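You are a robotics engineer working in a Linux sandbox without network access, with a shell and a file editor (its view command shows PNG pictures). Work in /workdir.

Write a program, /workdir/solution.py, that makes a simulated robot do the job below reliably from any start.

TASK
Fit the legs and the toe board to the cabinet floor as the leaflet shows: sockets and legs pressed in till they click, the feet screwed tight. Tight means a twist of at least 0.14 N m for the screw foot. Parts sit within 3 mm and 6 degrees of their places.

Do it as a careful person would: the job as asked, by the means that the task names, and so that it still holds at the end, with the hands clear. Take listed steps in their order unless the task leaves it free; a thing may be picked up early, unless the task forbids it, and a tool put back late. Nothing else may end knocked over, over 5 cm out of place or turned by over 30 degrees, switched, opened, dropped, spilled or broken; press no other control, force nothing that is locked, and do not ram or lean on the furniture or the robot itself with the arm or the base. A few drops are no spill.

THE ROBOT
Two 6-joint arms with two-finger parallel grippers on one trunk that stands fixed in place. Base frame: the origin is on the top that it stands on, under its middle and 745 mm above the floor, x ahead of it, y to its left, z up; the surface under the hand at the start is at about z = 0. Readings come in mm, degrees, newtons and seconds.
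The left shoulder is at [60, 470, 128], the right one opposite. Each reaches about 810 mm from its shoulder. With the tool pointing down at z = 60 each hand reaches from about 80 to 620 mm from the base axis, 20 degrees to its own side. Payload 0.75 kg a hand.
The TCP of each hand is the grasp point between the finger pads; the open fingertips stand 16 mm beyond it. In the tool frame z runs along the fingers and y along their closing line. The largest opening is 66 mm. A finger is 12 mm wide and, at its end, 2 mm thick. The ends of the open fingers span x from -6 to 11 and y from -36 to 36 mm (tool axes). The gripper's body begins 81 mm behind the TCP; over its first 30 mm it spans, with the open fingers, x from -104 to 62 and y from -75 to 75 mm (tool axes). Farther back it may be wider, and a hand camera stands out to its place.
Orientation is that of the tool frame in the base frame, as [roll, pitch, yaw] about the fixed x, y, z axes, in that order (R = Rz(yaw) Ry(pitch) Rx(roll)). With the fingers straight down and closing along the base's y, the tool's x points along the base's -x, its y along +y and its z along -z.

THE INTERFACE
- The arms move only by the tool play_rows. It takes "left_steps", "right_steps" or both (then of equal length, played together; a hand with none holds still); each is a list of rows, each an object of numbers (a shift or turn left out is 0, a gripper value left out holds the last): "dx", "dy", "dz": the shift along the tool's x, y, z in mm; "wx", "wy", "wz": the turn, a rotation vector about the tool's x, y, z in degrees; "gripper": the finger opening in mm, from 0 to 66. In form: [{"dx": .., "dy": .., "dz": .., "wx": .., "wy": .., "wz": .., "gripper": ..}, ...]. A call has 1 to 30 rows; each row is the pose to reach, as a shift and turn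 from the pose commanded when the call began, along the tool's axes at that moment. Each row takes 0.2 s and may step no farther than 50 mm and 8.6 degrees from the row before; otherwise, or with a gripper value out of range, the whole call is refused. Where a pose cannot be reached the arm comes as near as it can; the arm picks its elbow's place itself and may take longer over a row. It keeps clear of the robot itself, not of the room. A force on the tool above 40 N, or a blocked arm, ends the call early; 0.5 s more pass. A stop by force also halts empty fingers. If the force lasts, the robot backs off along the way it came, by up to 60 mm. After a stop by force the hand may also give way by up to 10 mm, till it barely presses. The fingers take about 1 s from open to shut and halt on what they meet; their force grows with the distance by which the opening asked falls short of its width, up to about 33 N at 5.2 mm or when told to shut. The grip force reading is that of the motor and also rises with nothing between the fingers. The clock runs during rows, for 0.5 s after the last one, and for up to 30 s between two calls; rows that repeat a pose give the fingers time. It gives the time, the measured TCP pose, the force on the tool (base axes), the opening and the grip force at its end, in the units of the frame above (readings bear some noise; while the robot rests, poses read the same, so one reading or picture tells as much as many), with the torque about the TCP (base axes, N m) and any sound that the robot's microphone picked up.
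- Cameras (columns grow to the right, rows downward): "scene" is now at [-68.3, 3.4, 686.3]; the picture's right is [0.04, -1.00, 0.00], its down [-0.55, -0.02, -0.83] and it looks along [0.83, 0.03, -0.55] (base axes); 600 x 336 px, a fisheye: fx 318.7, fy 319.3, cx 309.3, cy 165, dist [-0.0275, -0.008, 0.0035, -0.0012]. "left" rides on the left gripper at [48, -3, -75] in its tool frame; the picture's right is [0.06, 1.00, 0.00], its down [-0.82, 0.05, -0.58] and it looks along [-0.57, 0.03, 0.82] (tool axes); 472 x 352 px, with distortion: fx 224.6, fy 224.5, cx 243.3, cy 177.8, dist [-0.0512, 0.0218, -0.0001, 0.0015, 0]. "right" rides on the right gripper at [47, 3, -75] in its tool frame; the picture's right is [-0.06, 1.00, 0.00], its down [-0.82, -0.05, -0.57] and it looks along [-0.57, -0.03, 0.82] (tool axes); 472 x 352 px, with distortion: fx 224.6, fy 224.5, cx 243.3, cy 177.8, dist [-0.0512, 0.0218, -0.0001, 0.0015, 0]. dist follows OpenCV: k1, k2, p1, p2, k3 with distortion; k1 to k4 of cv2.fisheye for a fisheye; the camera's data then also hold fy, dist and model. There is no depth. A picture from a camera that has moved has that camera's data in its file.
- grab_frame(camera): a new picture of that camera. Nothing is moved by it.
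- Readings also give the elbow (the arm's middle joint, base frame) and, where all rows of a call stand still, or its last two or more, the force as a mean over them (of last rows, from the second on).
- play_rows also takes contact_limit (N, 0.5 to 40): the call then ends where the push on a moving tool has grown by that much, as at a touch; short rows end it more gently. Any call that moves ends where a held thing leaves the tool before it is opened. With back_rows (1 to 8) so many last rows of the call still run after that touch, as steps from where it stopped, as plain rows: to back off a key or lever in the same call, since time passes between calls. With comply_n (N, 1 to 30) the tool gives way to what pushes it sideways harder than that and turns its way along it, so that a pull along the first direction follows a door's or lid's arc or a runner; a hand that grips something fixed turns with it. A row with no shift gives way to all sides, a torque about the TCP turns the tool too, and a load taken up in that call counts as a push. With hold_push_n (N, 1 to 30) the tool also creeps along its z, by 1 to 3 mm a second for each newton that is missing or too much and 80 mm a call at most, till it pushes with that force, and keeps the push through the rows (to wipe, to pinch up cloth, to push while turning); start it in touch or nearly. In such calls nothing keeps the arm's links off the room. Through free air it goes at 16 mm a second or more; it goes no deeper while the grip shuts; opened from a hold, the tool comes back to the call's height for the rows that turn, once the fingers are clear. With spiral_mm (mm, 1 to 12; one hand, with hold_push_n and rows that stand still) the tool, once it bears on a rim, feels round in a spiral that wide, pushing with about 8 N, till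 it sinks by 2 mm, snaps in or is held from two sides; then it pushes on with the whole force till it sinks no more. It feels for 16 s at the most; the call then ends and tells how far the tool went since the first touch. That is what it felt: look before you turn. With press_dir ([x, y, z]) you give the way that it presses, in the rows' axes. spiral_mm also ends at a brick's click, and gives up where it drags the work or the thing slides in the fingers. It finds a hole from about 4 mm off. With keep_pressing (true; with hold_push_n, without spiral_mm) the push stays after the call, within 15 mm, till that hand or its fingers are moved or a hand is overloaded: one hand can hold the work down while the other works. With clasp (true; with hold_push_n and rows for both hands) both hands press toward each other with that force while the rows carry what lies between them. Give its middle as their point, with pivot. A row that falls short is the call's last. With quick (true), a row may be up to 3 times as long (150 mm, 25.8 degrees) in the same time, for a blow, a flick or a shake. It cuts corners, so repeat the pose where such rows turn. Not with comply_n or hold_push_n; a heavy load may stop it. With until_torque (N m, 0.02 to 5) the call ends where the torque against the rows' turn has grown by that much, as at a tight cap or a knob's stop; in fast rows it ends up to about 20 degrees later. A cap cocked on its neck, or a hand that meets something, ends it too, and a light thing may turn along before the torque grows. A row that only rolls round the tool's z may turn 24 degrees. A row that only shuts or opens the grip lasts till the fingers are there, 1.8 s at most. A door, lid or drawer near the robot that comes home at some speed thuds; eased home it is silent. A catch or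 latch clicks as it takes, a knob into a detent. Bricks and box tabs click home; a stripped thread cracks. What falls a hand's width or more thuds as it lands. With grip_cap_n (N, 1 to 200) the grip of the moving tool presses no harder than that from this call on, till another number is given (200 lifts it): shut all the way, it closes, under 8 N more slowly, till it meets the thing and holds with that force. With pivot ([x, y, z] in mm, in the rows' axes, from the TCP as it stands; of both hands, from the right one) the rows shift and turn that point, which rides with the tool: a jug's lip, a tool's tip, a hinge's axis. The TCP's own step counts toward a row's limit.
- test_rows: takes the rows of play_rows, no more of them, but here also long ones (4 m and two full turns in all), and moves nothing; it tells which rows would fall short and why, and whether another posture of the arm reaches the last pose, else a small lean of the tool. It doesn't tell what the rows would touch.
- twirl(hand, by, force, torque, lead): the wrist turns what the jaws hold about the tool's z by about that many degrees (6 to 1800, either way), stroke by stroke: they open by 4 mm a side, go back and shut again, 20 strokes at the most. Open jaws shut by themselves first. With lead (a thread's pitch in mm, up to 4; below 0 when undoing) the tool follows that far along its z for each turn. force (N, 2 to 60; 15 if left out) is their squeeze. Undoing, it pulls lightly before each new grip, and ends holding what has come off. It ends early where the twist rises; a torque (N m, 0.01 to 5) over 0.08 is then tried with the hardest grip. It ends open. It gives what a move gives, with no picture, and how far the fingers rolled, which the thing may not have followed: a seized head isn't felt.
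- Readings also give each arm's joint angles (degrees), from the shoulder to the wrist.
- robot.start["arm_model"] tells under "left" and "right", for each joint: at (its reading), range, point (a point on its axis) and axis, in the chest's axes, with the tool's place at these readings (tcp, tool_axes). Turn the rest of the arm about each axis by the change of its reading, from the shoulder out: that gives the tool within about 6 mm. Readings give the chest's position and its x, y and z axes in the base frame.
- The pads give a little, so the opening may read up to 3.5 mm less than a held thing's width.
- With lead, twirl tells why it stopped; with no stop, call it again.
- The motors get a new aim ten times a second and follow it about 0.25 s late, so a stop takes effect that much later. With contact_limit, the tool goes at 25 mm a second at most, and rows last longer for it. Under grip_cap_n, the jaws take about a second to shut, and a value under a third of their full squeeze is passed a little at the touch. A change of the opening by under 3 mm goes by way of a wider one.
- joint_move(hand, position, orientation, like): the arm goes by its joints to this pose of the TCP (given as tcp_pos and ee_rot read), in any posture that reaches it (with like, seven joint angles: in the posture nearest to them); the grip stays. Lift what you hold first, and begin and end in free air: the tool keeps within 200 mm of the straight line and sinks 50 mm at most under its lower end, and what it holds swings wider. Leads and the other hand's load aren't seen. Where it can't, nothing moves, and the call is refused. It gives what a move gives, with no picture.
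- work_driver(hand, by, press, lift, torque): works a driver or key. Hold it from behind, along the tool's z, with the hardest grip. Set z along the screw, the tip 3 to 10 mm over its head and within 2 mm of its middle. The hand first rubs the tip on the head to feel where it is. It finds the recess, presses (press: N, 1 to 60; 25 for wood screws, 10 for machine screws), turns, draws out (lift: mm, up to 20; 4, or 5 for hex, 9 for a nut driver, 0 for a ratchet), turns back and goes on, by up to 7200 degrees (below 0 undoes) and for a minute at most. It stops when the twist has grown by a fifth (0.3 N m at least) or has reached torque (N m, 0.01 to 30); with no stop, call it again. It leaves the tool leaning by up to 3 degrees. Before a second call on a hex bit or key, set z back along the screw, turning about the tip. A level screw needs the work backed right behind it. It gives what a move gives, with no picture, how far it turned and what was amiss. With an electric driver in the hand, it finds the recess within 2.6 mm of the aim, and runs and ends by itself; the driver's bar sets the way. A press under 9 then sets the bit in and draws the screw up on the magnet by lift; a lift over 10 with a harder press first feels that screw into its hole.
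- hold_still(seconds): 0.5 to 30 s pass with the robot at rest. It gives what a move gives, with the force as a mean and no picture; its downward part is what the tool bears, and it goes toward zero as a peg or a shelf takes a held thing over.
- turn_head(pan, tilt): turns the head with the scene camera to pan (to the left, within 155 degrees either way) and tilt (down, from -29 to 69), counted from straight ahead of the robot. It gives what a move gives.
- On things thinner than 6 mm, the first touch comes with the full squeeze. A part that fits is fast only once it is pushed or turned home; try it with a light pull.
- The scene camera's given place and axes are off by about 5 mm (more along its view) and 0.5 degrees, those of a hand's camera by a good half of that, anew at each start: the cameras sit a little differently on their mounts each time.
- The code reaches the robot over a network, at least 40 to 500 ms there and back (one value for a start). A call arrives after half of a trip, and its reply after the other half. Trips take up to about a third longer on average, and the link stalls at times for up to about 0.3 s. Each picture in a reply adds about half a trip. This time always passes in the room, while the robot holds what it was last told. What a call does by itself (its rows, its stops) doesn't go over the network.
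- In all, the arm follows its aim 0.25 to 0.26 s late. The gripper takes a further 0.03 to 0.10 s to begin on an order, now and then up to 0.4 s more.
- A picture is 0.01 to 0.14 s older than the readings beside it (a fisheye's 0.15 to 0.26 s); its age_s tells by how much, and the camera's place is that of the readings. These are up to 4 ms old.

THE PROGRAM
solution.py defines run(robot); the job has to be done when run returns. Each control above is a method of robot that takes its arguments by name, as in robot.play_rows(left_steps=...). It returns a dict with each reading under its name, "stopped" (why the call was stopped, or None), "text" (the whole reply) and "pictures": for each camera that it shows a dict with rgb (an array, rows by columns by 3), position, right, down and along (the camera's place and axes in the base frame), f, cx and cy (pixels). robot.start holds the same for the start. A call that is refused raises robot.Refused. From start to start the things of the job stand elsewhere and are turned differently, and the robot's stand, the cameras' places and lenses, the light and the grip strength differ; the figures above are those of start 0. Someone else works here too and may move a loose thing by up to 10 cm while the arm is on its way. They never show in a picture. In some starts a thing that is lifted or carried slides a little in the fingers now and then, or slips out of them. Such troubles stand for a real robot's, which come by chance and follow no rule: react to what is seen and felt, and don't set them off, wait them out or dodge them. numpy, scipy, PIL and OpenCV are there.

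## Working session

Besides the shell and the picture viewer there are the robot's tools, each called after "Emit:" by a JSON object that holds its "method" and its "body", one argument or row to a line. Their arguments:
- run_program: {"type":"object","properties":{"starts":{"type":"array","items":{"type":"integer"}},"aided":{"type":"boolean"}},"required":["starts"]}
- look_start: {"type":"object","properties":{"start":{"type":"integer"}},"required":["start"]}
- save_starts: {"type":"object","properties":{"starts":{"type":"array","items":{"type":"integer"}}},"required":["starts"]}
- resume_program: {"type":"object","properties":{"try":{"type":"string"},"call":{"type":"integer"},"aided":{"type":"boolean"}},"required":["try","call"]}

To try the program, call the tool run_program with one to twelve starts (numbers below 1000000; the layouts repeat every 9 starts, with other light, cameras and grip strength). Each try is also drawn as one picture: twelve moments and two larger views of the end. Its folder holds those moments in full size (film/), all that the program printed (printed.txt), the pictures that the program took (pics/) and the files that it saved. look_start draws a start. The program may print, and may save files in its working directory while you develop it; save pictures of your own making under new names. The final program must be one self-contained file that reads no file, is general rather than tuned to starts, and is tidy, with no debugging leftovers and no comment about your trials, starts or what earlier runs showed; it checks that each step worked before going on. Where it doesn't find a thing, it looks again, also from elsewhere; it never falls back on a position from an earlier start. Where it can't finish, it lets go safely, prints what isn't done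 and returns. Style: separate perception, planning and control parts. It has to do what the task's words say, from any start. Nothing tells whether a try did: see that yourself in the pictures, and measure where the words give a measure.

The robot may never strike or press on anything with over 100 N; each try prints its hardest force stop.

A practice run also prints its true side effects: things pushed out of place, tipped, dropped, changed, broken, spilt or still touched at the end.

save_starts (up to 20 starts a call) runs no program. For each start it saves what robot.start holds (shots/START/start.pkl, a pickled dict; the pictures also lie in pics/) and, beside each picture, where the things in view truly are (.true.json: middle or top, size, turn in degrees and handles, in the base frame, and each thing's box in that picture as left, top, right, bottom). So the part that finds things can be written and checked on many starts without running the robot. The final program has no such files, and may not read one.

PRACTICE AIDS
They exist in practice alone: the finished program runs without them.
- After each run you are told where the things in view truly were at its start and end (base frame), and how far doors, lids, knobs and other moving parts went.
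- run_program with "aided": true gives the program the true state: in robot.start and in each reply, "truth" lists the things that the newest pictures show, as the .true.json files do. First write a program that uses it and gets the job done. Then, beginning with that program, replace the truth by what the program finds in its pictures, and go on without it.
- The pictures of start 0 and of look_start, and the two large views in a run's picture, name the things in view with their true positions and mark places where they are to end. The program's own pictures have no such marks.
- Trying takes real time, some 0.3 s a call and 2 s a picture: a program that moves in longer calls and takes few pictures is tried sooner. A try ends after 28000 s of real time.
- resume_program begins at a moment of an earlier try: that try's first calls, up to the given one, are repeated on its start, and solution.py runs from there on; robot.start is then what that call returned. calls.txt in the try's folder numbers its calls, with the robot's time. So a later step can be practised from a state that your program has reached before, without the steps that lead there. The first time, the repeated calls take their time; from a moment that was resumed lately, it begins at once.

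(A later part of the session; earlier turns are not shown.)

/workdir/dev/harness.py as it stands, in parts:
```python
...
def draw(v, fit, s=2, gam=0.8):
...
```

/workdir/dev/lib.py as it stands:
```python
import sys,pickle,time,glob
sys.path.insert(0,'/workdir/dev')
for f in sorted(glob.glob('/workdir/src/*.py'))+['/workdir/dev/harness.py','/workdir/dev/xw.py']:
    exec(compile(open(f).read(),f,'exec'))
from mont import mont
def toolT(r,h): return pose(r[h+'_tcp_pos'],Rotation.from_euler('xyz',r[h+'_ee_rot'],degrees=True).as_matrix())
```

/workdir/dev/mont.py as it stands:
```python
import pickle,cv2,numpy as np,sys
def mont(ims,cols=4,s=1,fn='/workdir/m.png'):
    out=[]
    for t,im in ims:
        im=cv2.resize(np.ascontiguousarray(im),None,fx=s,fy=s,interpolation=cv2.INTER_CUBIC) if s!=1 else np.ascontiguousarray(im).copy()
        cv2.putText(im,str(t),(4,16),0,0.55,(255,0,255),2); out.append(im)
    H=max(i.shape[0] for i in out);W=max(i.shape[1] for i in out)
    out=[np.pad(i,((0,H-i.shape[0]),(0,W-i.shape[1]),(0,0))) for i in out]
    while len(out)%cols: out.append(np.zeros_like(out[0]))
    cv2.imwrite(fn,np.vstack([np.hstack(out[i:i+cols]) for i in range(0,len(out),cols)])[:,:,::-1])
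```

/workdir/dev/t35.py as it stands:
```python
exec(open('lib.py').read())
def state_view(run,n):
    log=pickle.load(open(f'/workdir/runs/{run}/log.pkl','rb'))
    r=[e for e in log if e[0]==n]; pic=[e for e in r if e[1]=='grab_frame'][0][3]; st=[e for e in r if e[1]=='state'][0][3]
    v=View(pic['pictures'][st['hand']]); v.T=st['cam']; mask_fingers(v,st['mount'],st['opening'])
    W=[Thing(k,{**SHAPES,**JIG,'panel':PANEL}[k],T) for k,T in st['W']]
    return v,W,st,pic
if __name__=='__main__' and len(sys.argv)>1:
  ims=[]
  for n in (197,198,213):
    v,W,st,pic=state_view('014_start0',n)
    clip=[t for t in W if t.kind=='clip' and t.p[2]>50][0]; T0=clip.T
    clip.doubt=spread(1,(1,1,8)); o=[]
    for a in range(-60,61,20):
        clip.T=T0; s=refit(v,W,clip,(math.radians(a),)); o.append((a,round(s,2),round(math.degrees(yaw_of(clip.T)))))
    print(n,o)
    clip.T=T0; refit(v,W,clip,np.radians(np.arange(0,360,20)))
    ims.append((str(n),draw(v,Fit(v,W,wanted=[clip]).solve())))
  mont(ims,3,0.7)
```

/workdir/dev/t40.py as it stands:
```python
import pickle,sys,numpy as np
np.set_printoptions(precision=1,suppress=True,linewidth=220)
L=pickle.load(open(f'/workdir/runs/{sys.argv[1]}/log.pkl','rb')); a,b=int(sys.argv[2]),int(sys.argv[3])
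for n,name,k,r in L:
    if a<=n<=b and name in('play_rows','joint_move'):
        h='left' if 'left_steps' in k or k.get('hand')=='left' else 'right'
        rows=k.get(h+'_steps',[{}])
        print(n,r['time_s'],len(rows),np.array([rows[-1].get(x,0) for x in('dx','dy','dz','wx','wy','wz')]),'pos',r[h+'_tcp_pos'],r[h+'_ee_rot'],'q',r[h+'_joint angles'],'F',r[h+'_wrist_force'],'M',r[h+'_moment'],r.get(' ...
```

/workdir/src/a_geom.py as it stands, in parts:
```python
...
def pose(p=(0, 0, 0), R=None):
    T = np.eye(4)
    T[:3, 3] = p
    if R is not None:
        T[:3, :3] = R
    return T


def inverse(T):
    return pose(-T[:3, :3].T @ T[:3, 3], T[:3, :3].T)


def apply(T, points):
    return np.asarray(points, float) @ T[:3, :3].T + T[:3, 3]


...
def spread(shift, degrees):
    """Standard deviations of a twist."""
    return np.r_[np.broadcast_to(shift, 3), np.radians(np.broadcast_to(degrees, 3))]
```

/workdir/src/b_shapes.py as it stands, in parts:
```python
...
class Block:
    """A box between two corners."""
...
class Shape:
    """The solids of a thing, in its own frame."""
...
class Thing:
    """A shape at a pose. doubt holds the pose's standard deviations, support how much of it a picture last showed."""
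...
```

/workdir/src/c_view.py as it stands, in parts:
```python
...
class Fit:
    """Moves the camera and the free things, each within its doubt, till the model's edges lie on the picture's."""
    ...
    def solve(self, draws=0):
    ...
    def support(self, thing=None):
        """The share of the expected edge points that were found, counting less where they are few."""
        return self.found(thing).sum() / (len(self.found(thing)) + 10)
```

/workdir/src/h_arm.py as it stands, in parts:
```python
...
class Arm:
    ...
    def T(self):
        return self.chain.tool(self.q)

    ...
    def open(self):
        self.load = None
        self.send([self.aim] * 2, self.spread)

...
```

```bash
cd /workdir; ls runs/016_start205 | grep -v fit_ | head -30; tail -5 runs/016_start205/printed.txt; python3 dev/t40.py 016_start205 152 185 | cut -c1-260; ls runs; cat notes* 2>/dev/null | head -50
```

```text
calls.txt
film
film.png
log.pkl
pics
printed.txt
solution.py
state_114.pkl
state_131.pkl
state_184.pkl
state_191.pkl
state_193.pkl
state_64.pkl
state_80.pkl
 193   364   look> l [ 0.7 -0.4 -0.5 -0.  -0.1  0. ] sup 0.87/605 foot [475.4 174.4 105.3] lean [-0.7 -0.5] 0.86/100 est-true [ 0.4 -0.6  0.9] true [475.0, 175.0, 102.0] y80.0 t0
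 193   364  regard> foot [475.4 174.4 105.3] lean [-0.7 -0.5] 0.86 est-true [ 0.4 -0.6  0.9] true [475.0, 175.0, 102.0] y80.0 t0
 193   364 align> ok
done: sockets, legs, clips, feet and toe board are fitted
cpu 19 time 368.0 calls 194
152 297.6 25 [  8.4   2.2  10.7  -2.2  -1.  178.4] pos [479.2, 171.4, 122.5] [176.3, 1.6, 163.1] q [37.0, 33.4, 0.0, 61.2, -4.0, 85.2, 20.5] F [-0.2, 0.1, 0.3] M [-0.1, 0.02, 0.0] 
153 299.1 2 [0. 0. 0. 0. 0. 0.] pos [478.9, 172.8, 122.7] [176.2, 1.3, 163.5] q [36.9, 33.4, 0.0, 61.2, -4.0, 85.6, 20.7] F [-0.2, 0.3, 3.3] M [0.18, 0.25, -0.04] 
154 300.9 6 [  2.3  -1.2 -10.7  -0.3  -1.4  38. ] pos [477.0, 171.5, 122.7] [175.8, -0.9, 126.2] q [37.3, 32.8, 0.0, 62.2, -4.3, 84.7, -16.3] F [1.8, -1.8, -4.6] M [-0.16, -0.12, 0.05] 
155 302.1 2 [0. 0. 0. 0. 0. 0.] pos [477.0, 171.5, 122.9] [175.8, -0.9, 125.8] q [37.3, 32.8, 0.0, 62.2, -4.3, 84.7, -16.7] F [4.1, -3.9, -0.6] M [-0.01, -0.02, -0.01] 
156 304.9 11 [  2.    4.1   0.4   0.4   0.2 -69.4] pos [478.3, 174.5, 121.9] [177.7, 3.2, -165.6] q [36.8, 32.8, 0.0, 62.3, -3.9, 84.7, 51.6] F [11.2, -9.6, 1.7] M [0.23, 0.17, -0.02] 
157 306.9 2 [0. 0. 0. 0. 0. 0.] pos [478.2, 174.7, 122.1] [177.7, 3.2, -165.3] q [36.7, 32.7, 0.0, 62.4, -3.9, 84.8, 51.8] F [2.3, -2.2, 0.0] M [0.0, -0.14, -0.07] 
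158 308.3 4 [ 8.3  3.7 41.3 -4.   3.4  0.6] pos [478.4, 174.8, 121.6] [177.7, 3.1, -165.3] q [36.7, 32.8, 0.0, 62.3, -3.9, 84.7, 51.8] F [-0.7, 1.9, 24.0] M [-0.12, 0.45, -0.01] 
159 313.7 27 [  4.2  -2.3 -13.6  -0.3  -2.  100.3] pos [477.2, 171.5, 121.2] [176.1, -1.4, 117.6] q [37.2, 32.8, 0.0, 62.4, -4.2, 84.4, -24.9] F [6.7, -4.2, 3.9] M [0.18, 0.39, -0.12] time_s: 313.7
left_tcp_pos: [477.2, 171.5, 121.2]
left_ee_rot: [176.1, -1.4, 117.6]
left_wrist_force: [6.7, -4.2, 3.9]
left_moment: [0.18, 0.39, -0.12
160 315.2 4 [ 3.5 -5.4 22.1  1.5  2.8  0.2] pos [477.2, 171.5, 121.2] [176.1, -1.4, 117.9] q [37.2, 32.8, 0.0, 62.4, -4.2, 84.4, -24.6] F [-0.9, 0.6, 16.6] M [0.06, 0.08, -0.12] 
161 316.6 4 [ -3.5   6.7 -37.2  -2.3  -4.5  -0.6] pos [477.2, 171.4, 121.5] [176.0, -1.4, 118.2] q [37.2, 32.8, 0.0, 62.4, -4.3, 84.5, -24.3] F [2.9, -0.7, -8.3] M [-0.08, 0.1, -0.13] 
162 318.1 2 [0. 0. 0. 0. 0. 0.] pos [478.7, 170.4, 128.3] [175.6, -0.5, 118.9] q [37.2, 32.4, 0.0, 61.8, -4.3, 84.5, -23.6] F [-1.5, 1.4, -3.9] M [-0.02, -0.11, -0.01] 
164 321.1 11 [  3.5   3.4  -3.9   0.2  -0.  -77.2] pos [480.1, 172.6, 131.7] [178.7, 4.1, -164.4] q [36.8, 32.2, 0.0, 61.5, -4.0, 84.9, 52.7] F [12.9, -10.2, 1.3] M [0.16, 0.17, 0.0] 
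165 322.1 2 [ 1.2  2.2  9.6 -0.1  0.  -0. ] pos [478.7, 176.0, 122.7] [178.6, 3.9, -164.3] q [36.6, 31.7, 0.0, 64.1, -4.0, 83.0, 52.8] F [11.6, -8.7, 0.8] M [0.14, 0.19, -0.01] 
166 323.6 2 [0. 0. 0. 0. 0. 0.] pos [478.6, 175.9, 122.9] [178.6, 3.9, -164.0] q [36.6, 31.7, 0.0, 64.1, -3.9, 83.0, 53.0] F [8.8, -7.3, 0.1] M [0.19, 0.07, 0.08] 
167 325.0 4 [ 7.2  1.5 31.8 -4.   3.4  0.7] pos [479.3, 175.0, 122.0] [178.0, 3.3, -164.0] q [36.6, 32.8, 0.0, 62.3, -3.8, 84.6, 53.0] F [-6.3, 5.1, 16.6] M [-0.25, -0.3, -0.01] 
168 326.1 27 [  4.2  -2.3 -13.6  -0.3  -2.  100.3] pos [479.4, 174.6, 122.4] [177.6, 3.0, -167.1] q [36.6, 33.0, 0.0, 61.9, -3.8, 85.0, 49.8] F [6.2, -4.1, 5.5] M [0.03, 0.11, -0.21] time_s: 326.1
left_tcp_pos: [479.4, 174.6, 122.4]
left_ee_rot: [177.6, 3.0, -167.1]
left_wrist_force: [6.2, -4.1, 5.5]
left_moment: [0.03, 0.11, -0.21
169 327.6 4 [ 5.6  2.5 24.  -2.2  2.   1.5] pos [479.2, 174.8, 122.3] [177.8, 3.1, -167.0] q [36.6, 32.8, 0.0, 62.2, -3.8, 84.7, 50.0] F [5.0, -2.7, 19.5] M [0.02, 0.35, 0.05] 
170 329.0 4 [ -6.6  -1.8 -38.9   3.8  -3.4  -1.8] pos [479.2, 174.7, 122.6] [177.7, 3.2, -166.8] q [36.7, 32.8, 0.0, 62.2, -3.9, 84.7, 50.2] F [4.8, -4.2, -5.8] M [0.28, 0.19, -0.09] 
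171 330.2 2 [0. 0. 0. 0. 0. 0.] pos [480.4, 174.1, 126.8] [178.4, 3.8, -166.0] q [36.7, 32.3, 0.0, 62.2, -3.9, 84.4, 51.1] F [4.3, -3.3, -2.7] M [0.12, 0.13, -0.05] 
173 331.4 2 [ 0.5 -0.   7.6 -1.1  0.4 -1.8] pos [480.7, 174.8, 127.6] [178.4, 4.0, -164.0] q [36.7, 32.3, 0.0, 62.1, -4.1, 84.4, 53.1] F [-3.6, 2.6, -1.9] M [-0.13, -0.06, 0.0] 
174 332.4 2 [ 1.8  0.2  5.4 -0.   0.   0. ] pos [480.9, 174.6, 124.7] [178.5, 4.1, -164.0] q [36.7, 32.3, 0.0, 62.6, -4.1, 83.9, 53.1] F [6.4, -3.2, 2.1] M [0.13, 0.18, 0.06] 
175 333.4 2 [ 1.8  0.5  2.5 -0.   0.   0. ] pos [479.7, 174.8, 120.9] [178.4, 4.0, -164.0] q [36.7, 32.3, 0.0, 63.4, -4.1, 83.2, 53.2] F [6.1, -4.4, 2.2] M [0.1, 0.15, 0.02] 
176 334.9 2 [0. 0. 0. 0. 0. 0.] pos [479.6, 174.9, 120.9] [178.4, 4.0, -164.0] q [36.7, 32.3, 0.0, 63.4, -4.2, 83.2, 53.2] F [5.6, -3.1, 2.6] M [0.04, 0.07, 0.02] 
177 336.3 4 [ 4.2  3.8 22.9 -2.8  2.8  0.5] pos [479.9, 174.6, 120.6] [178.0, 3.4, -163.9] q [36.6, 32.9, 0.0, 62.4, -3.9, 84.3, 53.1] F [-4.5, 3.7, 14.7] M [-0.44, -0.31, -0.02] 
178 337.4 27 [  4.2  -2.3 -13.6  -0.3  -2.  100.3] pos [479.8, 174.4, 120.7] [177.9, 3.2, -166.6] q [36.6, 33.0, 0.0, 62.2, -3.8, 84.4, 50.4] F [8.8, -5.6, 6.6] M [0.1, 0.26, -0.19] time_s: 337.4
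left_tcp_pos: [479.8, 174.4, 120.7]
left_ee_rot: [177.9, 3.2, -166.6]
left_wrist_force: [8.8, -5.6, 6.6]
left_moment: [0.1, 0.26, -0.19]
179 338.8 4 [ 5.9  3.1 22.2 -2.5  2.2  1.6] pos [479.8, 174.6, 120.6] [177.9, 3.1, -166.3] q [36.6, 33.0, 0.0, 62.3, -3.7, 84.4, 50.6] F [2.9, -1.9, 17.3] M [-0.11, -0.02, -0.02] 
180 340.2 4 [ -7.1  -2.4 -37.3   3.9  -3.3  -2. ] pos [479.8, 174.6, 120.9] [177.9, 3.2, -165.6] q [36.6, 32.9, 0.0, 62.3, -3.8, 84.4, 51.3] F [0.2, -1.0, -8.1] M [-0.2, -0.01, -0.13] 
181 341.6 2 [0. 0. 0. 0. 0. 0.] pos [481.1, 174.0, 125.6] [178.6, 3.8, -164.9] q [36.6, 32.5, 0.0, 62.2, -3.8, 84.1, 52.0] F [3.7, -3.2, -3.0] M [0.0, -0.1, 0.0] 
183 343.4 5 [ -2.6   0.8 -36.8   1.2  -1.   -0.4] pos [481.3, 174.0, 160.2] [179.6, 4.6, -164.5] q [36.6, 31.1, 0.0, 57.9, -3.8, 88.5, 52.0] F [2.3, -1.6, -3.8] M [-0.1, -0.2, 0.01] 
185 344.8 1 [0 0 0 0 0 0] pos [481.1, 174.1, 157.0] [179.3, 4.3, -164.6] q [36.6, 31.5, 0.0, 57.9, -3.8, 88.6, 52.0] F [0.2, -0.3, 2.6] M [-0.03, 0.03, -0.01] 
002_start1
003_start0
004_start0
005_start0
005_start3
006_start0
006_start5
006_start7
007_start0
008_start0
009_start0
010_start0
010_start1
010_start2
010_start3
010_start4
010_start6
011_start0
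012_start1
013_start0
013_start1
013_start15
013_start16
013_start17
013_start2
013_start23
013_start3
013_start4
013_start5
013_start7
013_start8
014_start0
014_start1
014_start2
014_start5
014_start6
014_start8
015_start1
016_start112
016_start123
016_start127
016_start137
016_start151
016_start156
016_start167
016_start177
016_start188
016_start190
016_start205
016_start99
```

```bash
cd /workdir; for r in 99 112 123; do echo == $r; grep -E "regard>|look>.*board" runs/016_start$r/printed.txt | grep board | cut -c1-200 | tail -24; done; python3 - <<'E'
import json
for t in json.load(open('/workdir/shots/0/pics/000_scene.true.json')) if False else []: pass
import glob
f=glob.glob('/workdir/shots/0/**/*scene*.true.json',recursive=True)[0]
d=json.load(open(f)); d=d if isinstance(d,list) else d.get('things',d)
for t in d: print({k:v for k,v in t.items() if k not in('box',)})
E
```

```text
== 99
 199   340   look> l [-0.9  0.  -0.2 -0.  -0.1  0.1] sup 0.91/929 board [429.4  67.   31.8] lean [1.1 0.8] yaw -0.6 0.83/193 est-true [-0.9  1.6 -1.3] true [431.0, 66.0, 73.0] y90.0 t0
 199   340  regard> board [429.4  67.   31.8] lean [1.1 0.8] yaw -0.6 0.83 est-true [-0.9  1.6 -1.3] true [431.0, 66.0, 73.0] y90.0 t0
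 201   344    look> l [ 0.3 -0.2 -0.1  0.  -0.  -0. ] sup 0.85/591 board [429.3  67.   31.6] lean [1.  0.9] yaw 0.1 0.89/102 est-true [-1.   1.7 -1.4] true [431.0, 66.0, 73.0] y90.0 t0
 209   354   look> l [-0.1 -0.   0.   0.   0.   0. ] sup 0.85/611 board [430.6  69.9  31.6] lean [-0.5  0.8] yaw -0.2 0.87/103 est-true [ 0.2  1.4 -1.4] true [430.0, 69.0, 73.0] y90.0 t0
 211   359   look> l [-0.2  0.1 -0.2 -0.  -0.   0. ] sup 0.92/941 board [428.9  69.9  31. ] lean [1.  0.7] yaw -0.8 0.86/193 est-true [-0.5  1.4 -2. ] true [430.0, 69.0, 73.0] y90.0 t0
 211   359  regard> board [428.9  69.9  31. ] lean [1.  0.7] yaw -0.8 0.86 est-true [-0.5  1.4 -2. ] true [430.0, 69.0, 73.0] y90.0 t0
 213   363    look> l [ 0.3 -0.2  0.2  0.  -0.  -0. ] sup 0.86/604 board [428.7  69.8  30.7] lean [0.8 1.2] yaw -0.2 0.84/104 est-true [-0.7  1.7 -2.3] true [430.0, 69.0, 73.0] y90.0 t0
 222   375   look> l [-0.   0.1 -0.1 -0.  -0.  -0. ] sup 0.84/610 board [431.4  69.9  31.8] lean [0.5 0.6] yaw -0.2 0.90/106 est-true [-0.3  2.3 -1.2] true [432.0, 68.0, 73.0] y90.0 t0
 224   379   look> l [ 0.1 -0.   0.2 -0.   0.   0. ] sup 0.85/947 board [431.4  68.8  31. ] lean [1.1 0.1] yaw -0.3 0.85/210 est-true [ 0.2  0.8 -2. ] true [432.0, 68.0, 73.0] y90.0 t0
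 224   379  regard> board [431.4  68.8  31. ] lean [1.1 0.1] yaw -0.3 0.85 est-true [ 0.2  0.8 -2. ] true [432.0, 68.0, 73.0] y90.0 t0
 227   389  look> l [-0.2  0.2 -0.2  0.  -0.  -0. ] sup 0.86/587 board [431.1  68.7  31.6] lean [0.6 0.5] yaw -0.2 0.88/101 est-true [-0.4  1.  -1.4] true [432.0, 68.0, 73.0] y90.0 t0
 233   400  look> l [ 0.   0.  -0.2  0.   0.   0. ] sup 0.91/399 board [432.9  70.1  77.5] lean [-13.7   0.4] yaw -0.2 0.77/94 est-true [-0.6  1.4 -1.6] true [424.0, 69.0, 118.0] y90.0 t14 | clip [474
 244   414  look> l [-0.1 -0.1  0.1 -0.  -0.  -0. ] sup 0.85/600 board [430.3  70.   32.6] lean [0.1 0.4] yaw 0.1 0.88/104 est-true [-0.7 -0.7 -0.4] true [431.0, 71.0, 73.0] y90.0 t0
 246   419   look> l [-0.2  0.1 -0.  -0.  -0.1  0.1] sup 0.93/938 board [429.   71.   31.5] lean [1.1 0.4] yaw -0.3 0.86/197 est-true [-1.2  0.3 -1.5] true [431.0, 71.0, 73.0] y90.0 t0
 246   419  regard> board [429.   71.   31.5] lean [1.1 0.4] yaw -0.3 0.86 est-true [-1.2  0.3 -1.5] true [431.0, 71.0, 73.0] y90.0 t0
 248   423    look> l [ 0.1 -0.1 -0.1  0.  -0.  -0. ] sup 0.86/605 board [428.9  71.   31.6] lean [1.  0.5] yaw 0.1 0.90/104 est-true [-1.4  0.3 -1.4] true [431.0, 71.0, 73.0] y90.0 t0
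 257   434   look> l [-0.1  0.  -0.  -0.  -0.  -0. ] sup 0.84/606 board [431.3  69.9  31.9] lean [0.4 0.3] yaw -0.0 0.90/107 est-true [-0.5  0.2 -1.1] true [432.0, 70.0, 73.0] y90.0 t0
 259   439   look> l [-0.1 -0.1 -0.1 -0.  -0.   0. ] sup 0.91/939 board [430.4  69.6  31.4] lean [1.2 0.2] yaw -0.2 0.84/195 est-true [-0.7 -0.2 -1.6] true [432.0, 70.0, 73.0] y90.0 t0
 259   439  regard> board [430.4  69.6  31.4] lean [1.2 0.2] yaw -0.2 0.84 est-true [-0.7 -0.2 -1.6] true [432.0, 70.0, 73.0] y90.0 t0
 261   443  look> l [ 0.2  0.  -0.1  0.  -0.  -0. ] sup 0.83/607 board [430.3  69.6  31.8] lean [1.  0.3] yaw -0.0 0.88/102 est-true [-1.  -0.2 -1.2] true [432.0, 70.0, 73.0] y90.0 t0
 267   452  look> l [-0.1  0.   0.1  0.   0.   0. ] sup 0.92/404 board [433.7  70.9  76.4] lean [-13.5   0.4] yaw -0.6 0.83/93 est-true [-0.7  1.1 -1.7] true [425.0, 70.0, 117.0] y90.0 t14 | clip [474
 275   463  look> l [ 0.1  0.   0.1 -0.  -0.   0. ] sup 0.91/407 board [433.1  70.1  77. ] lean [-13.4   0.5] yaw -0.1 0.82/96 est-true [-0.3  0.5 -2.1] true [424.0, 70.0, 118.0] y90.0 t14 | clip [474
 283   474  look> l [-0.  0.  0.  0. -0.  0.] sup 0.93/430 board [433.6  70.5  79. ] lean [-13.7   0.7] yaw -0.0 0.83/95 est-true [-0.9 -0.1 -2.1] true [425.0, 71.0, 120.0] y90.0 t15 | clip [474.5 174
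 295   489  look> l [ 0.2  0.  -0.1  0.  -0.   0. ] sup 0.90/437 board [433.6  71.6  77.5] lean [-13.7   0.6] yaw 0.0 0.79/97 est-true [-0.9 -0.1 -1.7] true [425.0, 72.0, 118.0] y90.0 t15 | clip [474.
== 112
 209   367   look> l [-0.2 -0.   0.3 -0.   0.   0. ] sup 0.90/203 board [520.4 435.   11.9] lean [-0. -0.] yaw 89.9 0.90/90 est-true [ 0.4 -0.  -0.1] true [520.0, 435.0, 52.0] y180.0 t0
 216   381   look> l [ 0.2  0.2  0.3  0.   0.  -0. ] sup 0.91/392 board [434.9  69.7  77. ] lean [-14.1   0.6] yaw -0.0 0.78/88 est-true [ 1.1  1.2 -1.2] true [424.0, 69.0, 117.0] y90.0 t14 | clip [47
 225   393   look> l [ 0.  -0.   0.1 -0.  -0.   0. ] sup 0.91/401 board [433.6  70.7  76.2] lean [-14.   -0.2] yaw -0.3 0.83/93 est-true [ 1.8  1.6 -1. ] true [422.0, 69.0, 116.0] y90.0 t14 | clip [47
 237   410   look> l [ 0. -0.  0. -0.  0.  0.] sup 0.91/400 board [434.   70.6  76.9] lean [-13.8   0.7] yaw 0.1 0.84/93 est-true [ 1.3  2.1 -1.2] true [423.0, 69.0, 117.0] y90.0 t14 | clip [475.  175
 249   428   look> l [0.1 0.  0.1 0.  0.  0. ] sup 0.91/397 board [433.2  70.8  76.9] lean [-13.9   2. ] yaw 0.1 0.80/94 est-true [ 2.5  5.2 -1.4] true [421.0, 67.0, 117.0] y90.0 t13 | clip [475.  175
== 123
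 249   465   look> l [-0.2 -0.3  0.2 -0.   0.  -0. ] sup 0.89/159 board [520.9 434.6  11.9] lean [-0. -0.] yaw -89.9 0.85/57 est-true [ 0.9 -0.4 -0.1] true [520.0, 435.0, 52.0] y-180.0 t0
 255   478   look> l [ 0.2 -0.   0.1 -0.  -0.  -0. ] sup 0.82/376 board [433.9  70.5  78. ] lean [-13.7   1.5] yaw -179.9 0.58/54 est-true [ 0.3  0.5 -1.1] true [424.0, 71.0, 118.0] y90.0 t14 | clip [
 270   501   look> l [-0.  -0.1  0.1  0.  -0.  -0. ] sup 0.84/493 board [430.7  70.1  32.8] lean [-0.3 -0.2] yaw -179.7 0.84/78 est-true [ 0.5 -1.1 -0.2] true [430.0, 71.0, 73.0] y90.0 t0
 272   506   look> l [-0.3 -0.2 -0.2 -0.   0.   0. ] sup 0.92/914 board [429.2  71.3  31.6] lean [0.9 0.2] yaw -179.8 0.83/183 est-true [-0.2  0.5 -1.4] true [430.0, 71.0, 73.0] y90.0 t0
 272   506  regard> board [429.2  71.3  31.6] lean [0.9 0.2] yaw -179.8 0.83 est-true [-0.2  0.5 -1.4] true [430.0, 71.0, 73.0] y90.0 t0
 274   511    look> l [ 0.2  0.2 -0.2  0.   0.  -0. ] sup 0.84/487 board [429.2  71.3  32.2] lean [0.8 0.2] yaw -179.6 0.85/75 est-true [-0.2  0.4 -0.8] true [430.0, 71.0, 73.0] y90.0 t0
 282   523   look> l [-0.1  0.1  0.1  0.  -0.   0. ] sup 0.84/492 board [431.  70.  32.] lean [-0.   0.2] yaw -180.0 0.83/74 est-true [-0.   0.2 -1. ] true [431.0, 70.0, 73.0] y90.0 t0
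 284   528   look> l [ 0.2 -0.  -0.1 -0.  -0.   0. ] sup 0.91/920 board [429.6  70.3  31.5] lean [1.  0.4] yaw 179.7 0.84/184 est-true [-0.7  0.6 -1.5] true [431.0, 70.0, 73.0] y90.0 t0
 284   528  regard> board [429.6  70.3  31.5] lean [1.  0.4] yaw 179.7 0.84 est-true [-0.7  0.6 -1.5] true [431.0, 70.0, 73.0] y90.0 t0
 287   538  look> l [-0.3 -0.2  0.3 -0.   0.   0. ] sup 0.82/487 board [429.6  70.3  32. ] lean [0.9 0.3] yaw -179.9 0.82/75 est-true [-0.7  0.5 -1. ] true [431.0, 70.0, 73.0] y90.0 t0
 293   547  look> l [ 0.2  0.   0.  -0.  -0.   0. ] sup 0.82/364 board [435.3  72.4  77.3] lean [-14.    0.3] yaw -179.9 0.49/53 est-true [ 0.5  1.5 -1.9] true [425.0, 71.0, 118.0] y90.0 t15 | clip [4
 308   568  look> l [ 0.1 -0.   0.   0.  -0.  -0. ] sup 0.85/493 board [430.9  70.   32.6] lean [0.4 0.2] yaw -179.9 0.85/77 est-true [ 0.2  1.2 -0.4] true [431.0, 69.0, 73.0] y90.0 t0
 310   573   look> l [-0.  -0.  -0.2 -0.  -0.   0. ] sup 0.92/920 board [430.1  69.9  31.6] lean [1.  0.5] yaw 179.7 0.85/181 est-true [-0.2  1.3 -1.4] true [431.0, 69.0, 73.0] y90.0 t0
 310   573  regard> board [430.1  69.9  31.6] lean [1.  0.5] yaw 179.7 0.85 est-true [-0.2  1.3 -1.4] true [431.0, 69.0, 73.0] y90.0 t0
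 312   578  look> l [ 0.   0.1  0.1  0.   0.  -0. ] sup 0.86/484 board [430.1  70.   32.1] lean [1.  0.3] yaw -179.9 0.86/76 est-true [-0.2  1.2 -0.9] true [431.0, 69.0, 73.0] y90.0 t0
 318   587  look> l [-0.  0.  0. -0. -0.  0.] sup 0.82/366 board [433.9  71.1  77.4] lean [-13.7   0.9] yaw 179.8 0.54/54 est-true [ 0.3  1.7 -0.8] true [424.0, 70.0, 117.0] y90.0 t14 | clip [474.6 17
 333   608  look> l [ 0.1 -0.   0.3  0.   0.  -0. ] sup 0.83/491 board [430.5  70.   32.7] lean [-0.1  0. ] yaw -179.5 0.84/76 est-true [ 0.5  1.1 -0.3] true [430.0, 69.0, 73.0] y90.0 t0
 335   613   look> l [-0.3 -0.  -0.2 -0.   0.   0. ] sup 0.92/928 board [429.1  69.9  31.6] lean [1.  0.5] yaw -180.0 0.85/185 est-true [-0.2  1.3 -1.4] true [430.0, 69.0, 73.0] y90.0 t0
 335   613  regard> board [429.1  69.9  31.6] lean [1.  0.5] yaw -180.0 0.85 est-true [-0.2  1.3 -1.4] true [430.0, 69.0, 73.0] y90.0 t0
 337   618    look> l [ 0.1 -0.2  0.2 -0.  -0.  -0. ] sup 0.85/510 board [429.1  70.   32.1] lean [0.9 0.3] yaw -179.6 0.89/105 est-true [-0.3  1.2 -0.9] true [430.0, 69.0, 73.0] y90.0 t0
{'name': 'toe clip', 'centre': [439.0, -150.0, 31.0], 'size': [43.0, 75.0, 38.0], 'yaw': 90.0, 'tilt': 0, 'foot_top_z': [12.0, 50.0]}
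{'name': 'toe clip', 'centre': [439.0, -235.0, 31.0], 'size': [43.0, 75.0, 38.0], 'yaw': 90.0, 'tilt': 0, 'foot_top_z': [12.0, 50.0]}
{'name': 'short toe board', 'centre': [520.0, 435.0, 52.0], 'size': [305.0, 12.0, 80.0], 'yaw': 180.0, 'tilt': 0, 'foot_top_z': [12.0, 92.0]}
{'name': 'leg socket', 'centre': [635.0, -150.0, 33.0], 'size': [52.0, 51.0, 37.0], 'yaw': 90.0, 'tilt': 0, 'foot_top_z': [14.0, 51.0]}
{'name': 'cabinet leg', 'centre': [637.0, 280.0, 46.0], 'size': [33.0, 33.0, 68.0], 'yaw': 90.0, 'tilt': 0, 'foot_top_z': [12.0, 80.0]}
{'name': 'screw foot', 'centre': [637.0, 358.0, 32.0], 'size': [47.0, 46.0, 33.0], 'yaw': 90.0, 'tilt': 0, 'foot_top_z': [15.0, 48.0]}
{'name': 'leg socket', 'centre': [550.0, -150.0, 33.0], 'size': [52.0, 51.0, 37.0], 'yaw': 90.0, 'tilt': 0, 'foot_top_z': [14.0, 51.0]}
{'name': 'cabinet leg', 'centre': [559.0, 280.0, 46.0], 'size': [33.0, 33.0, 68.0], 'yaw': 90.0, 'tilt': 0, 'foot_top_z': [12.0, 80.0]}
{'name': 'screw foot', 'centre': [559.0, 358.0, 32.0], 'size': [47.0, 46.0, 33.0], 'yaw': 90.0, 'tilt': 0, 'foot_top_z': [15.0, 48.0]}
{'name': 'leg socket', 'centre': [635.0, -235.0, 33.0], 'size': [52.0, 51.0, 37.0], 'yaw': 90.0, 'tilt': 0, 'foot_top_z': [14.0, 51.0]}
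{'name': 'cabinet leg', 'centre': [481.0, 280.0, 46.0], 'size': [33.0, 33.0, 68.0], 'yaw': 90.0, 'tilt': 0, 'foot_top_z': [12.0, 80.0]}
{'name': 'screw foot', 'centre': [481.0, 358.0, 32.0], 'size': [47.0, 46.0, 33.0], 'yaw': 90.0, 'tilt': 0, 'foot_top_z': [15.0, 48.0]}
{'name': 'leg socket', 'centre': [550.0, -235.0, 33.0], 'size': [52.0, 51.0, 37.0], 'yaw': 90.0, 'tilt': 0, 'foot_top_z': [14.0, 51.0]}
{'name': 'cabinet leg', 'centre': [403.0, 280.0, 46.0], 'size': [33.0, 33.0, 68.0], 'yaw': 90.0, 'tilt': 0, 'foot_top_z': [12.0, 80.0]}
{'name': 'screw foot', 'centre': [403.0, 358.0, 32.0], 'size': [47.0, 46.0, 33.0], 'yaw': 90.0, 'tilt': 0, 'foot_top_z': [15.0, 48.0]}
{'name': 'legs leaflet', 'centre': [174.0, 25.0, 133.0], 'size': [420.0, 193.0, 265.0], 'yaw': 90.0, 'tilt': 0, 'foot_top_z': [0.0, 265.0]}
```

```bash
cd /workdir; python3 dev/v2.py 016_start99 "(211,209)" 2; cat dev/v2.py
```

```text
import sys,glob,cv2
from mont import mont
run=sys.argv[1]; fs=sorted(glob.glob(f'/workdir/runs/{run}/fit_*.jpg'))
if len(sys.argv)>2 and sys.argv[2]!='all': fs=[f for f in fs if int(f.split('fit_')[1][:4]) in eval(sys.argv[2])]
cols=int(sys.argv[3]) if len(sys.argv)>3 else 3
mont([(f.split('fit_')[1][:-4],cv2.imread(f)[:,:,::-1]) for f in fs],cols,min(1,1980/cols/944))
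```

View /workdir/m.png

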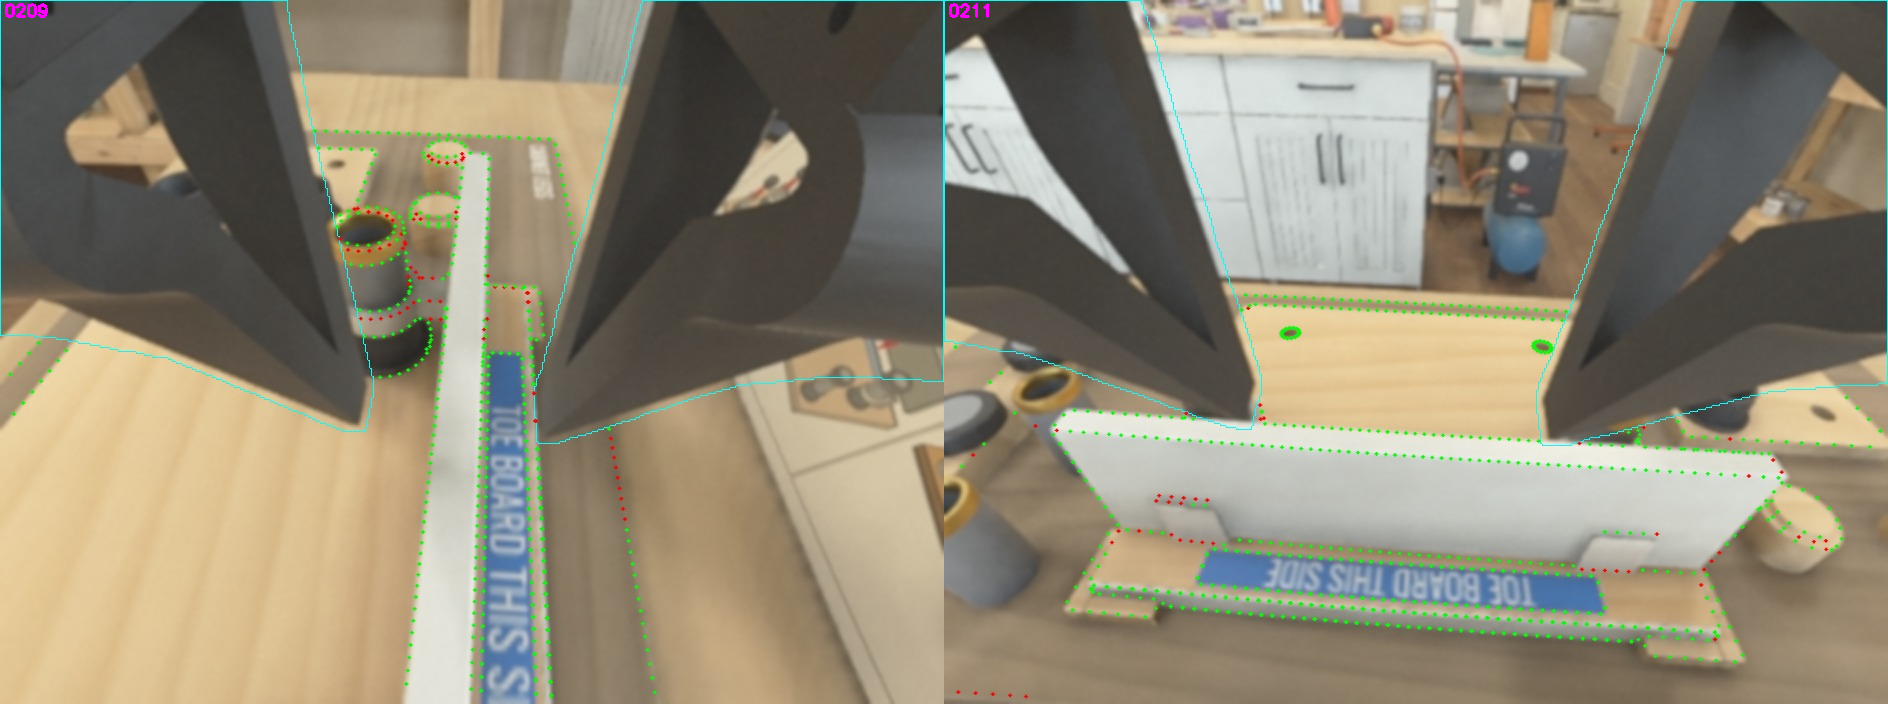

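```bash
cd /workdir/dev; export OMP_NUM_THREADS=1 OPENBLAS_NUM_THREADS=1; cat > t43.py <<'E'
exec(open('t35.py').read().split("if __name__")[0])
cases=[('016_start99',n) for n in (199,211,224,246,259)]+[('016_start123',n) for n in (272,284,310,335)]
C=[state_view(*c) for c in cases]
def ev(tag,doubt,shape=None,cam=None,show=False):
    E=[];S=[];ims=[]
    for v,W,st,pic in C:
        v.T=st['cam']; W=[Thing(t.kind,shape if shape and t.kind=='board' else t.shape,t.T.copy()) for t in W]; b=W[st['free'][0]]; B=pose((520,70,30))@inverse(W[0].T)
        tr=np.array([t['centre'] for t in pic['truth'] if 'board' in t['name']][0])
        b.T=inverse(B)@pose((431,(B@b.T)[1,3],33)); b.doubt=doubt
        f=Fit(v,W,cam,free=[b],wanted=W[:8]+[b] if cam is not None else [b]).solve(500); E.append(np.r_[apply(B,b.middle)-tr,np.degrees((B@b.T)[:2,2])]); S.append(f.support(b))
        if show: ims.append((tag,draw(v,f,4)[750:1350,150:1800]))
    E=np.array(E); print(tag,f'{np.mean(S):.3f}','err',E.mean(0),E.std(0),E[:,1],flush=True)
    if show: mont([ims[1],ims[7]],1,1.1)
ev('free',spread((1.5,4,1.5),(1.5,1.5,4)),show=True)
ev('rest',spread((1.5,4,0.1),(0.05,1.5,1)))
ev('rest0',spread((1.5,4,0.1),(0.05,0.1,1)))
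for L,H,t in ((305,79,6),(305,78,6),(304,80,6),(306,80,6),(305,80,6.3),(305,80,5.7)):
    ev(f'{L} {H} {t}',spread((1.5,4,1.5),(1.5,1.5,4)),Shape(Block((-t,-L/2,0),(t,L/2,H),'white')))
E
python3 t43.py
```

```text
free 0.846 err [-0.68  0.77 -1.28  0.95  0.26] [0.34 0.91 0.41 0.16 0.21] [-0.12  0.35  2.83  0.24 -0.45  0.96  0.66  1.17  1.32]
rest 0.817 err [-1.52  1.98 -0.01  0.68  0.  ] [0.39 0.59 0.   0.1  0.  ] [1.72 1.73 3.49 1.84 1.4  1.63 1.6  2.14 2.29]
rest0 0.746 err [-1.08  1.55  0.    0.02 -0.  ] [0.36 0.58 0.   0.01 0.  ] [1.26 1.27 3.01 1.34 1.03 1.23 1.13 1.73 1.94]
305 79 6 0.833 err [-0.73  0.19 -1.07  1.33  0.32] [0.39 1.02 0.4  0.14 0.15] [-0.09  0.51 -2.22  0.1  -0.51  0.75  0.55  1.15  1.45]
305 78 6 0.826 err [-0.7   0.78 -0.94  1.68  0.28] [0.38 0.98 0.46 0.18 0.23] [-0.3   0.72  2.99  0.45 -0.6   0.76  0.54  1.09  1.4 ]
304 80 6 0.856 err [-0.85  0.2  -1.01  0.88  0.27] [0.34 0.92 0.32 0.13 0.16] [-0.24  0.38 -1.83  0.19 -0.52  0.94  0.51  1.13  1.27]
306 80 6 0.830 err [-0.54  0.88 -1.51  1.01  0.28] [0.37 1.02 0.49 0.18 0.2 ] [ 0.11  0.29  3.32  0.26 -0.38  0.93  0.72  1.22  1.45]
305 80 6.3 0.849 err [-0.13  0.42 -1.96  1.    0.2 ] [0.44 0.53 0.26 0.09 0.13] [ 0.08  0.19  0.39  0.13 -0.57  0.93  0.37  1.    1.27]
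305 80 5.7 0.846 err [-1.04  1.08 -0.96  0.92  0.39] [0.48 1.24 0.8  0.26 0.3 ] [-0.42  0.66  4.03  0.38 -0.22  1.25  0.98  1.54  1.52]
```

View /workdir/m.png

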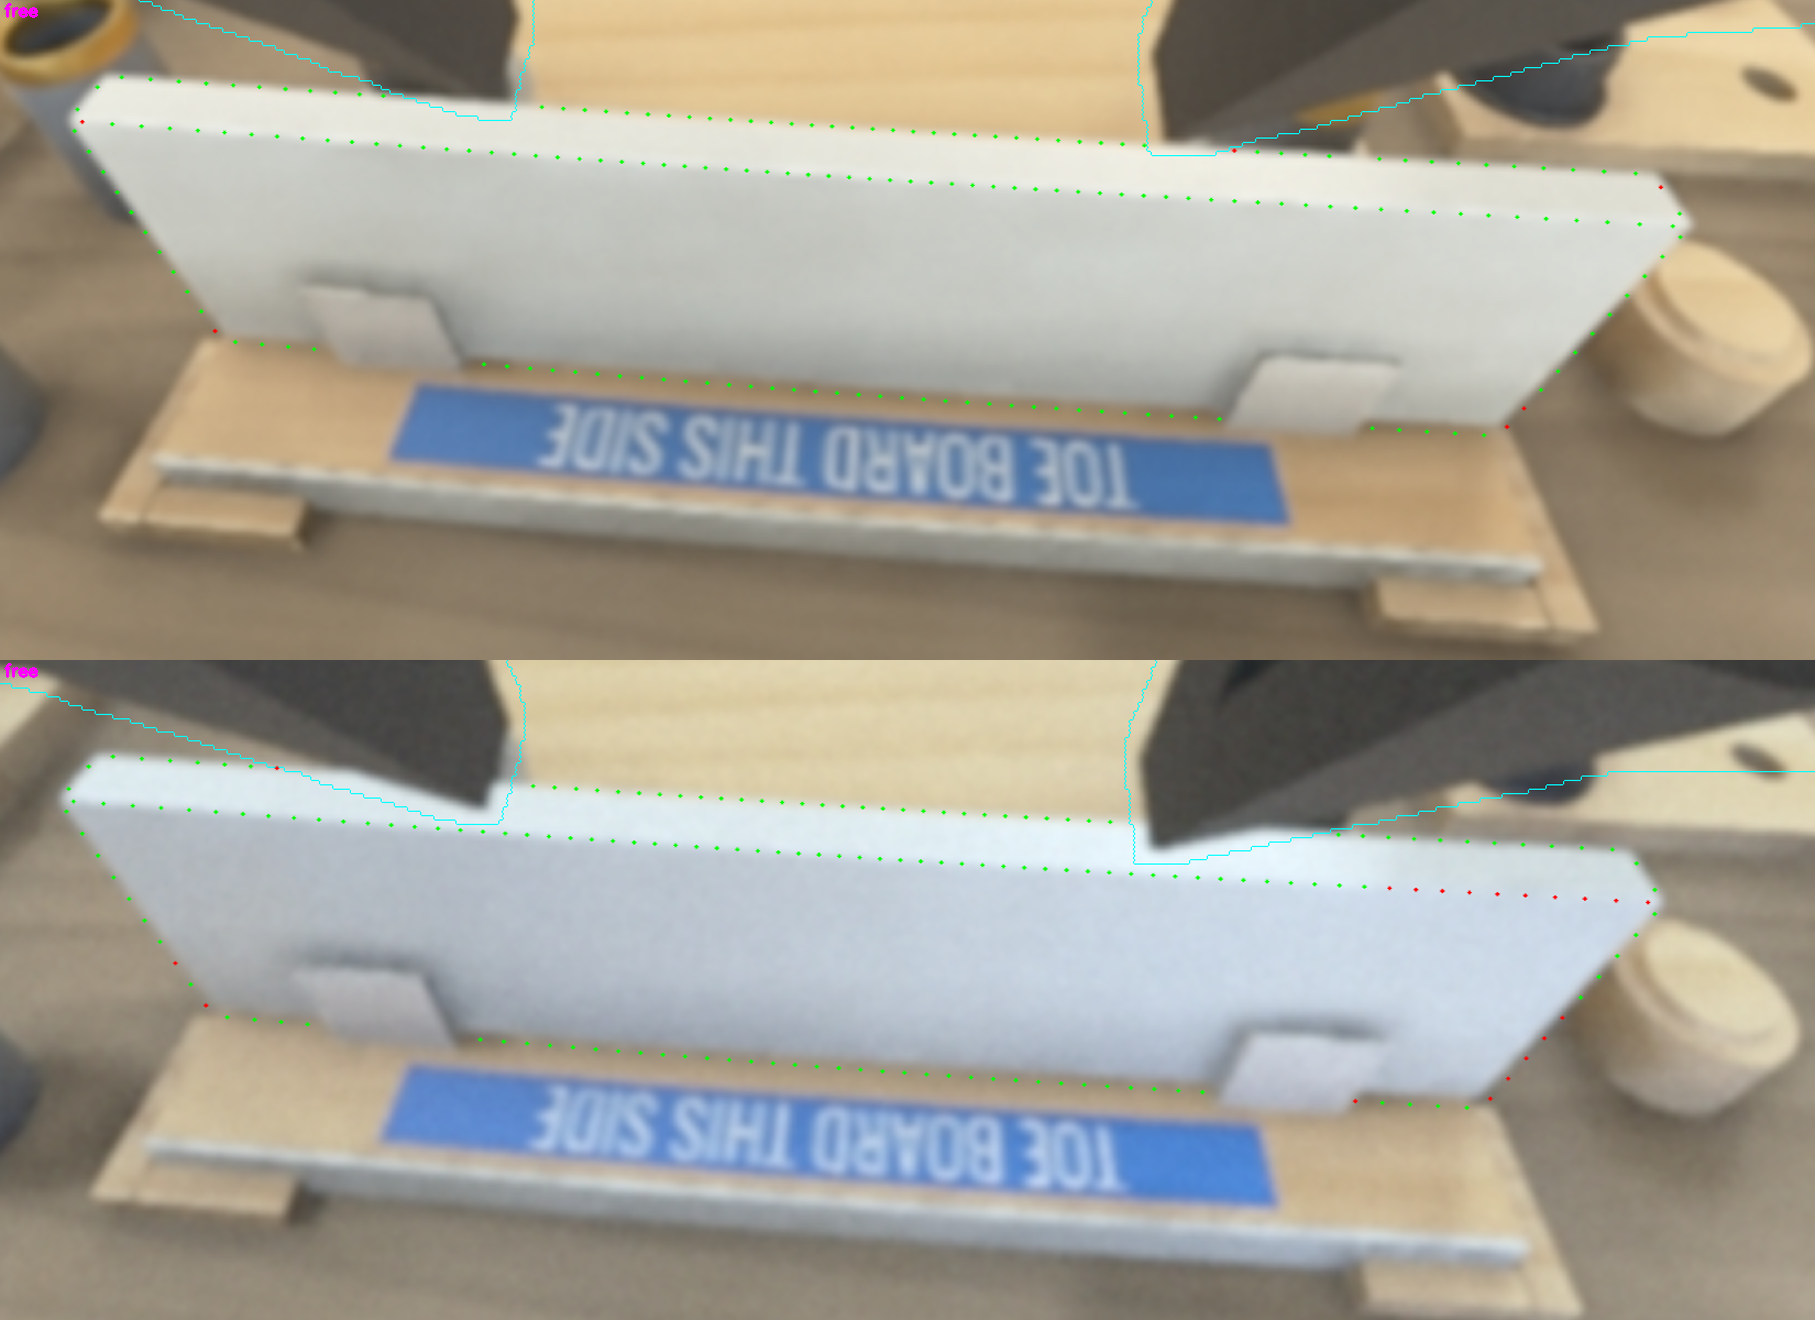

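```bash
cd /workdir/dev; export OMP_NUM_THREADS=1 OPENBLAS_NUM_THREADS=1; sed -i '/^ev(/,$d' t43.py; cat >> t43.py <<'E'
for L,H,t in ((305,80,6),(303,80,6),(302,80,6),(301,80,6),(300,80,6),(299,80,6),(300,80,6.3),(300,79.5,6),(301,80,6.3)):
    sh=Shape(Block((-t,-L/2,0),(t,L/2,H),'white'))
    ev(f'{L} {H} {t} rest0',spread((1.5,4,0.1),(0.05,0.1,1)),sh)
    ev(f'{L} {H} {t} free ',spread((1.5,4,1.5),(1.5,1.5,4)),sh)
E
python3 t43.py
```

```text
305 80 6 rest0 0.746 err [-1.08  1.55  0.    0.02 -0.  ] [0.36 0.58 0.   0.01 0.  ] [1.26 1.27 3.01 1.34 1.03 1.23 1.13 1.73 1.94]
305 80 6 free  0.846 err [-0.68  0.77 -1.28  0.95  0.26] [0.34 0.91 0.41 0.16 0.21] [-0.12  0.35  2.83  0.24 -0.45  0.96  0.66  1.17  1.32]
303 80 6 rest0 0.787 err [-1.02 -0.21 -0.01  0.01  0.  ] [0.35 0.54 0.01 0.02 0.  ] [-0.05 -0.61 -1.4  -0.25 -0.53  0.27 -0.14  0.38  0.4 ]
303 80 6 free  0.864 err [-0.95  0.41 -0.85  0.85  0.23] [0.4  0.55 0.19 0.07 0.16] [-0.21  0.33  0.38  0.14 -0.57  0.75  0.5   1.11  1.26]
302 80 6 rest0 0.793 err [-1.05  0.02 -0.    0.01  0.  ] [0.34 0.59 0.01 0.02 0.  ] [-0.18 -0.42  1.46 -0.39 -0.64  0.13 -0.32  0.3   0.27]
302 80 6 free  0.871 err [-1.15  0.42 -0.54  0.78  0.23] [0.41 0.52 0.21 0.06 0.13] [ 0.12  0.23  0.36  0.13 -0.61  0.68  0.52  1.08  1.25]
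301 80 6 rest0 0.816 err [-1.11 -0.1   0.01  0.02  0.  ] [0.35 0.39 0.01 0.01 0.  ] [-0.21 -0.42  0.5  -0.4  -0.67  0.11 -0.42  0.31  0.32]
301 80 6 free  0.871 err [-1.38  0.36 -0.21  0.7   0.2 ] [0.43 0.51 0.23 0.06 0.12] [ 0.19  0.13  0.3   0.07 -0.63  0.6   0.35  1.06  1.18]
300 80 6 rest0 0.830 err [-1.18 -0.09  0.02  0.03  0.  ] [0.36 0.36 0.01 0.01 0.  ] [-0.11 -0.43  0.29 -0.39 -0.63  0.13 -0.41  0.3   0.39]
300 80 6 free  0.870 err [-1.61  0.33  0.14  0.63  0.18] [0.44 0.52 0.24 0.05 0.12] [ 0.08  0.05  0.31  0.01 -0.67  0.6   0.47  1.03  1.13]
299 80 6 rest0 0.803 err [-1.18 -0.38  0.02  0.03  0.  ] [0.36 0.41 0.01 0.01 0.  ] [-0.9   0.1   0.32 -0.48 -0.72 -0.6  -0.79  0.   -0.35]
299 80 6 free  0.868 err [-1.85  0.29  0.49  0.56  0.15] [0.47 0.51 0.25 0.05 0.1 ] [ 0.16 -0.09  0.27 -0.01 -0.69  0.54  0.4   0.94  1.1 ]
300 80 6.3 rest0 0.867 err [-1.17  0.09  0.    0.04  0.  ] [0.36 0.44 0.01 0.01 0.  ] [ 0.03 -0.44  0.5  -0.35 -0.55  0.47 -0.06  0.63  0.6 ]
300 80 6.3 free  0.867 err [-1.19  0.27 -0.35  0.64  0.12] [0.46 0.49 0.27 0.07 0.08] [ 0.26 -0.16  0.35 -0.01 -0.69  0.54  0.29  0.87  1.01]
300 79.5 6 rest0 0.669 err [-0.73 -0.55 -0.24  0.02  0.  ] [0.35 0.55 0.01 0.01 0.  ] [-1.28  0.19  0.35 -0.72 -0.76 -0.81 -1.3  -0.12 -0.5 ]
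300 79.5 6 free  0.863 err [-1.58  0.34  0.16  0.85  0.18] [0.44 0.5  0.21 0.05 0.11] [ 0.23  0.01  0.32  0.04 -0.63  0.53  0.41  1.04  1.1 ]
301 80 6.3 rest0 0.869 err [-1.09  0.17 -0.    0.03  0.  ] [0.34 0.62 0.   0.01 0.  ] [ 0.02 -0.38  1.55 -0.36 -0.58  0.36 -0.13  0.59  0.43]
301 80 6.3 free  0.865 err [-0.95  0.35 -0.71  0.71  0.15] [0.44 0.51 0.25 0.07 0.1 ] [ 0.26 -0.03  0.38  0.04 -0.65  0.68  0.39  0.95  1.12]
```

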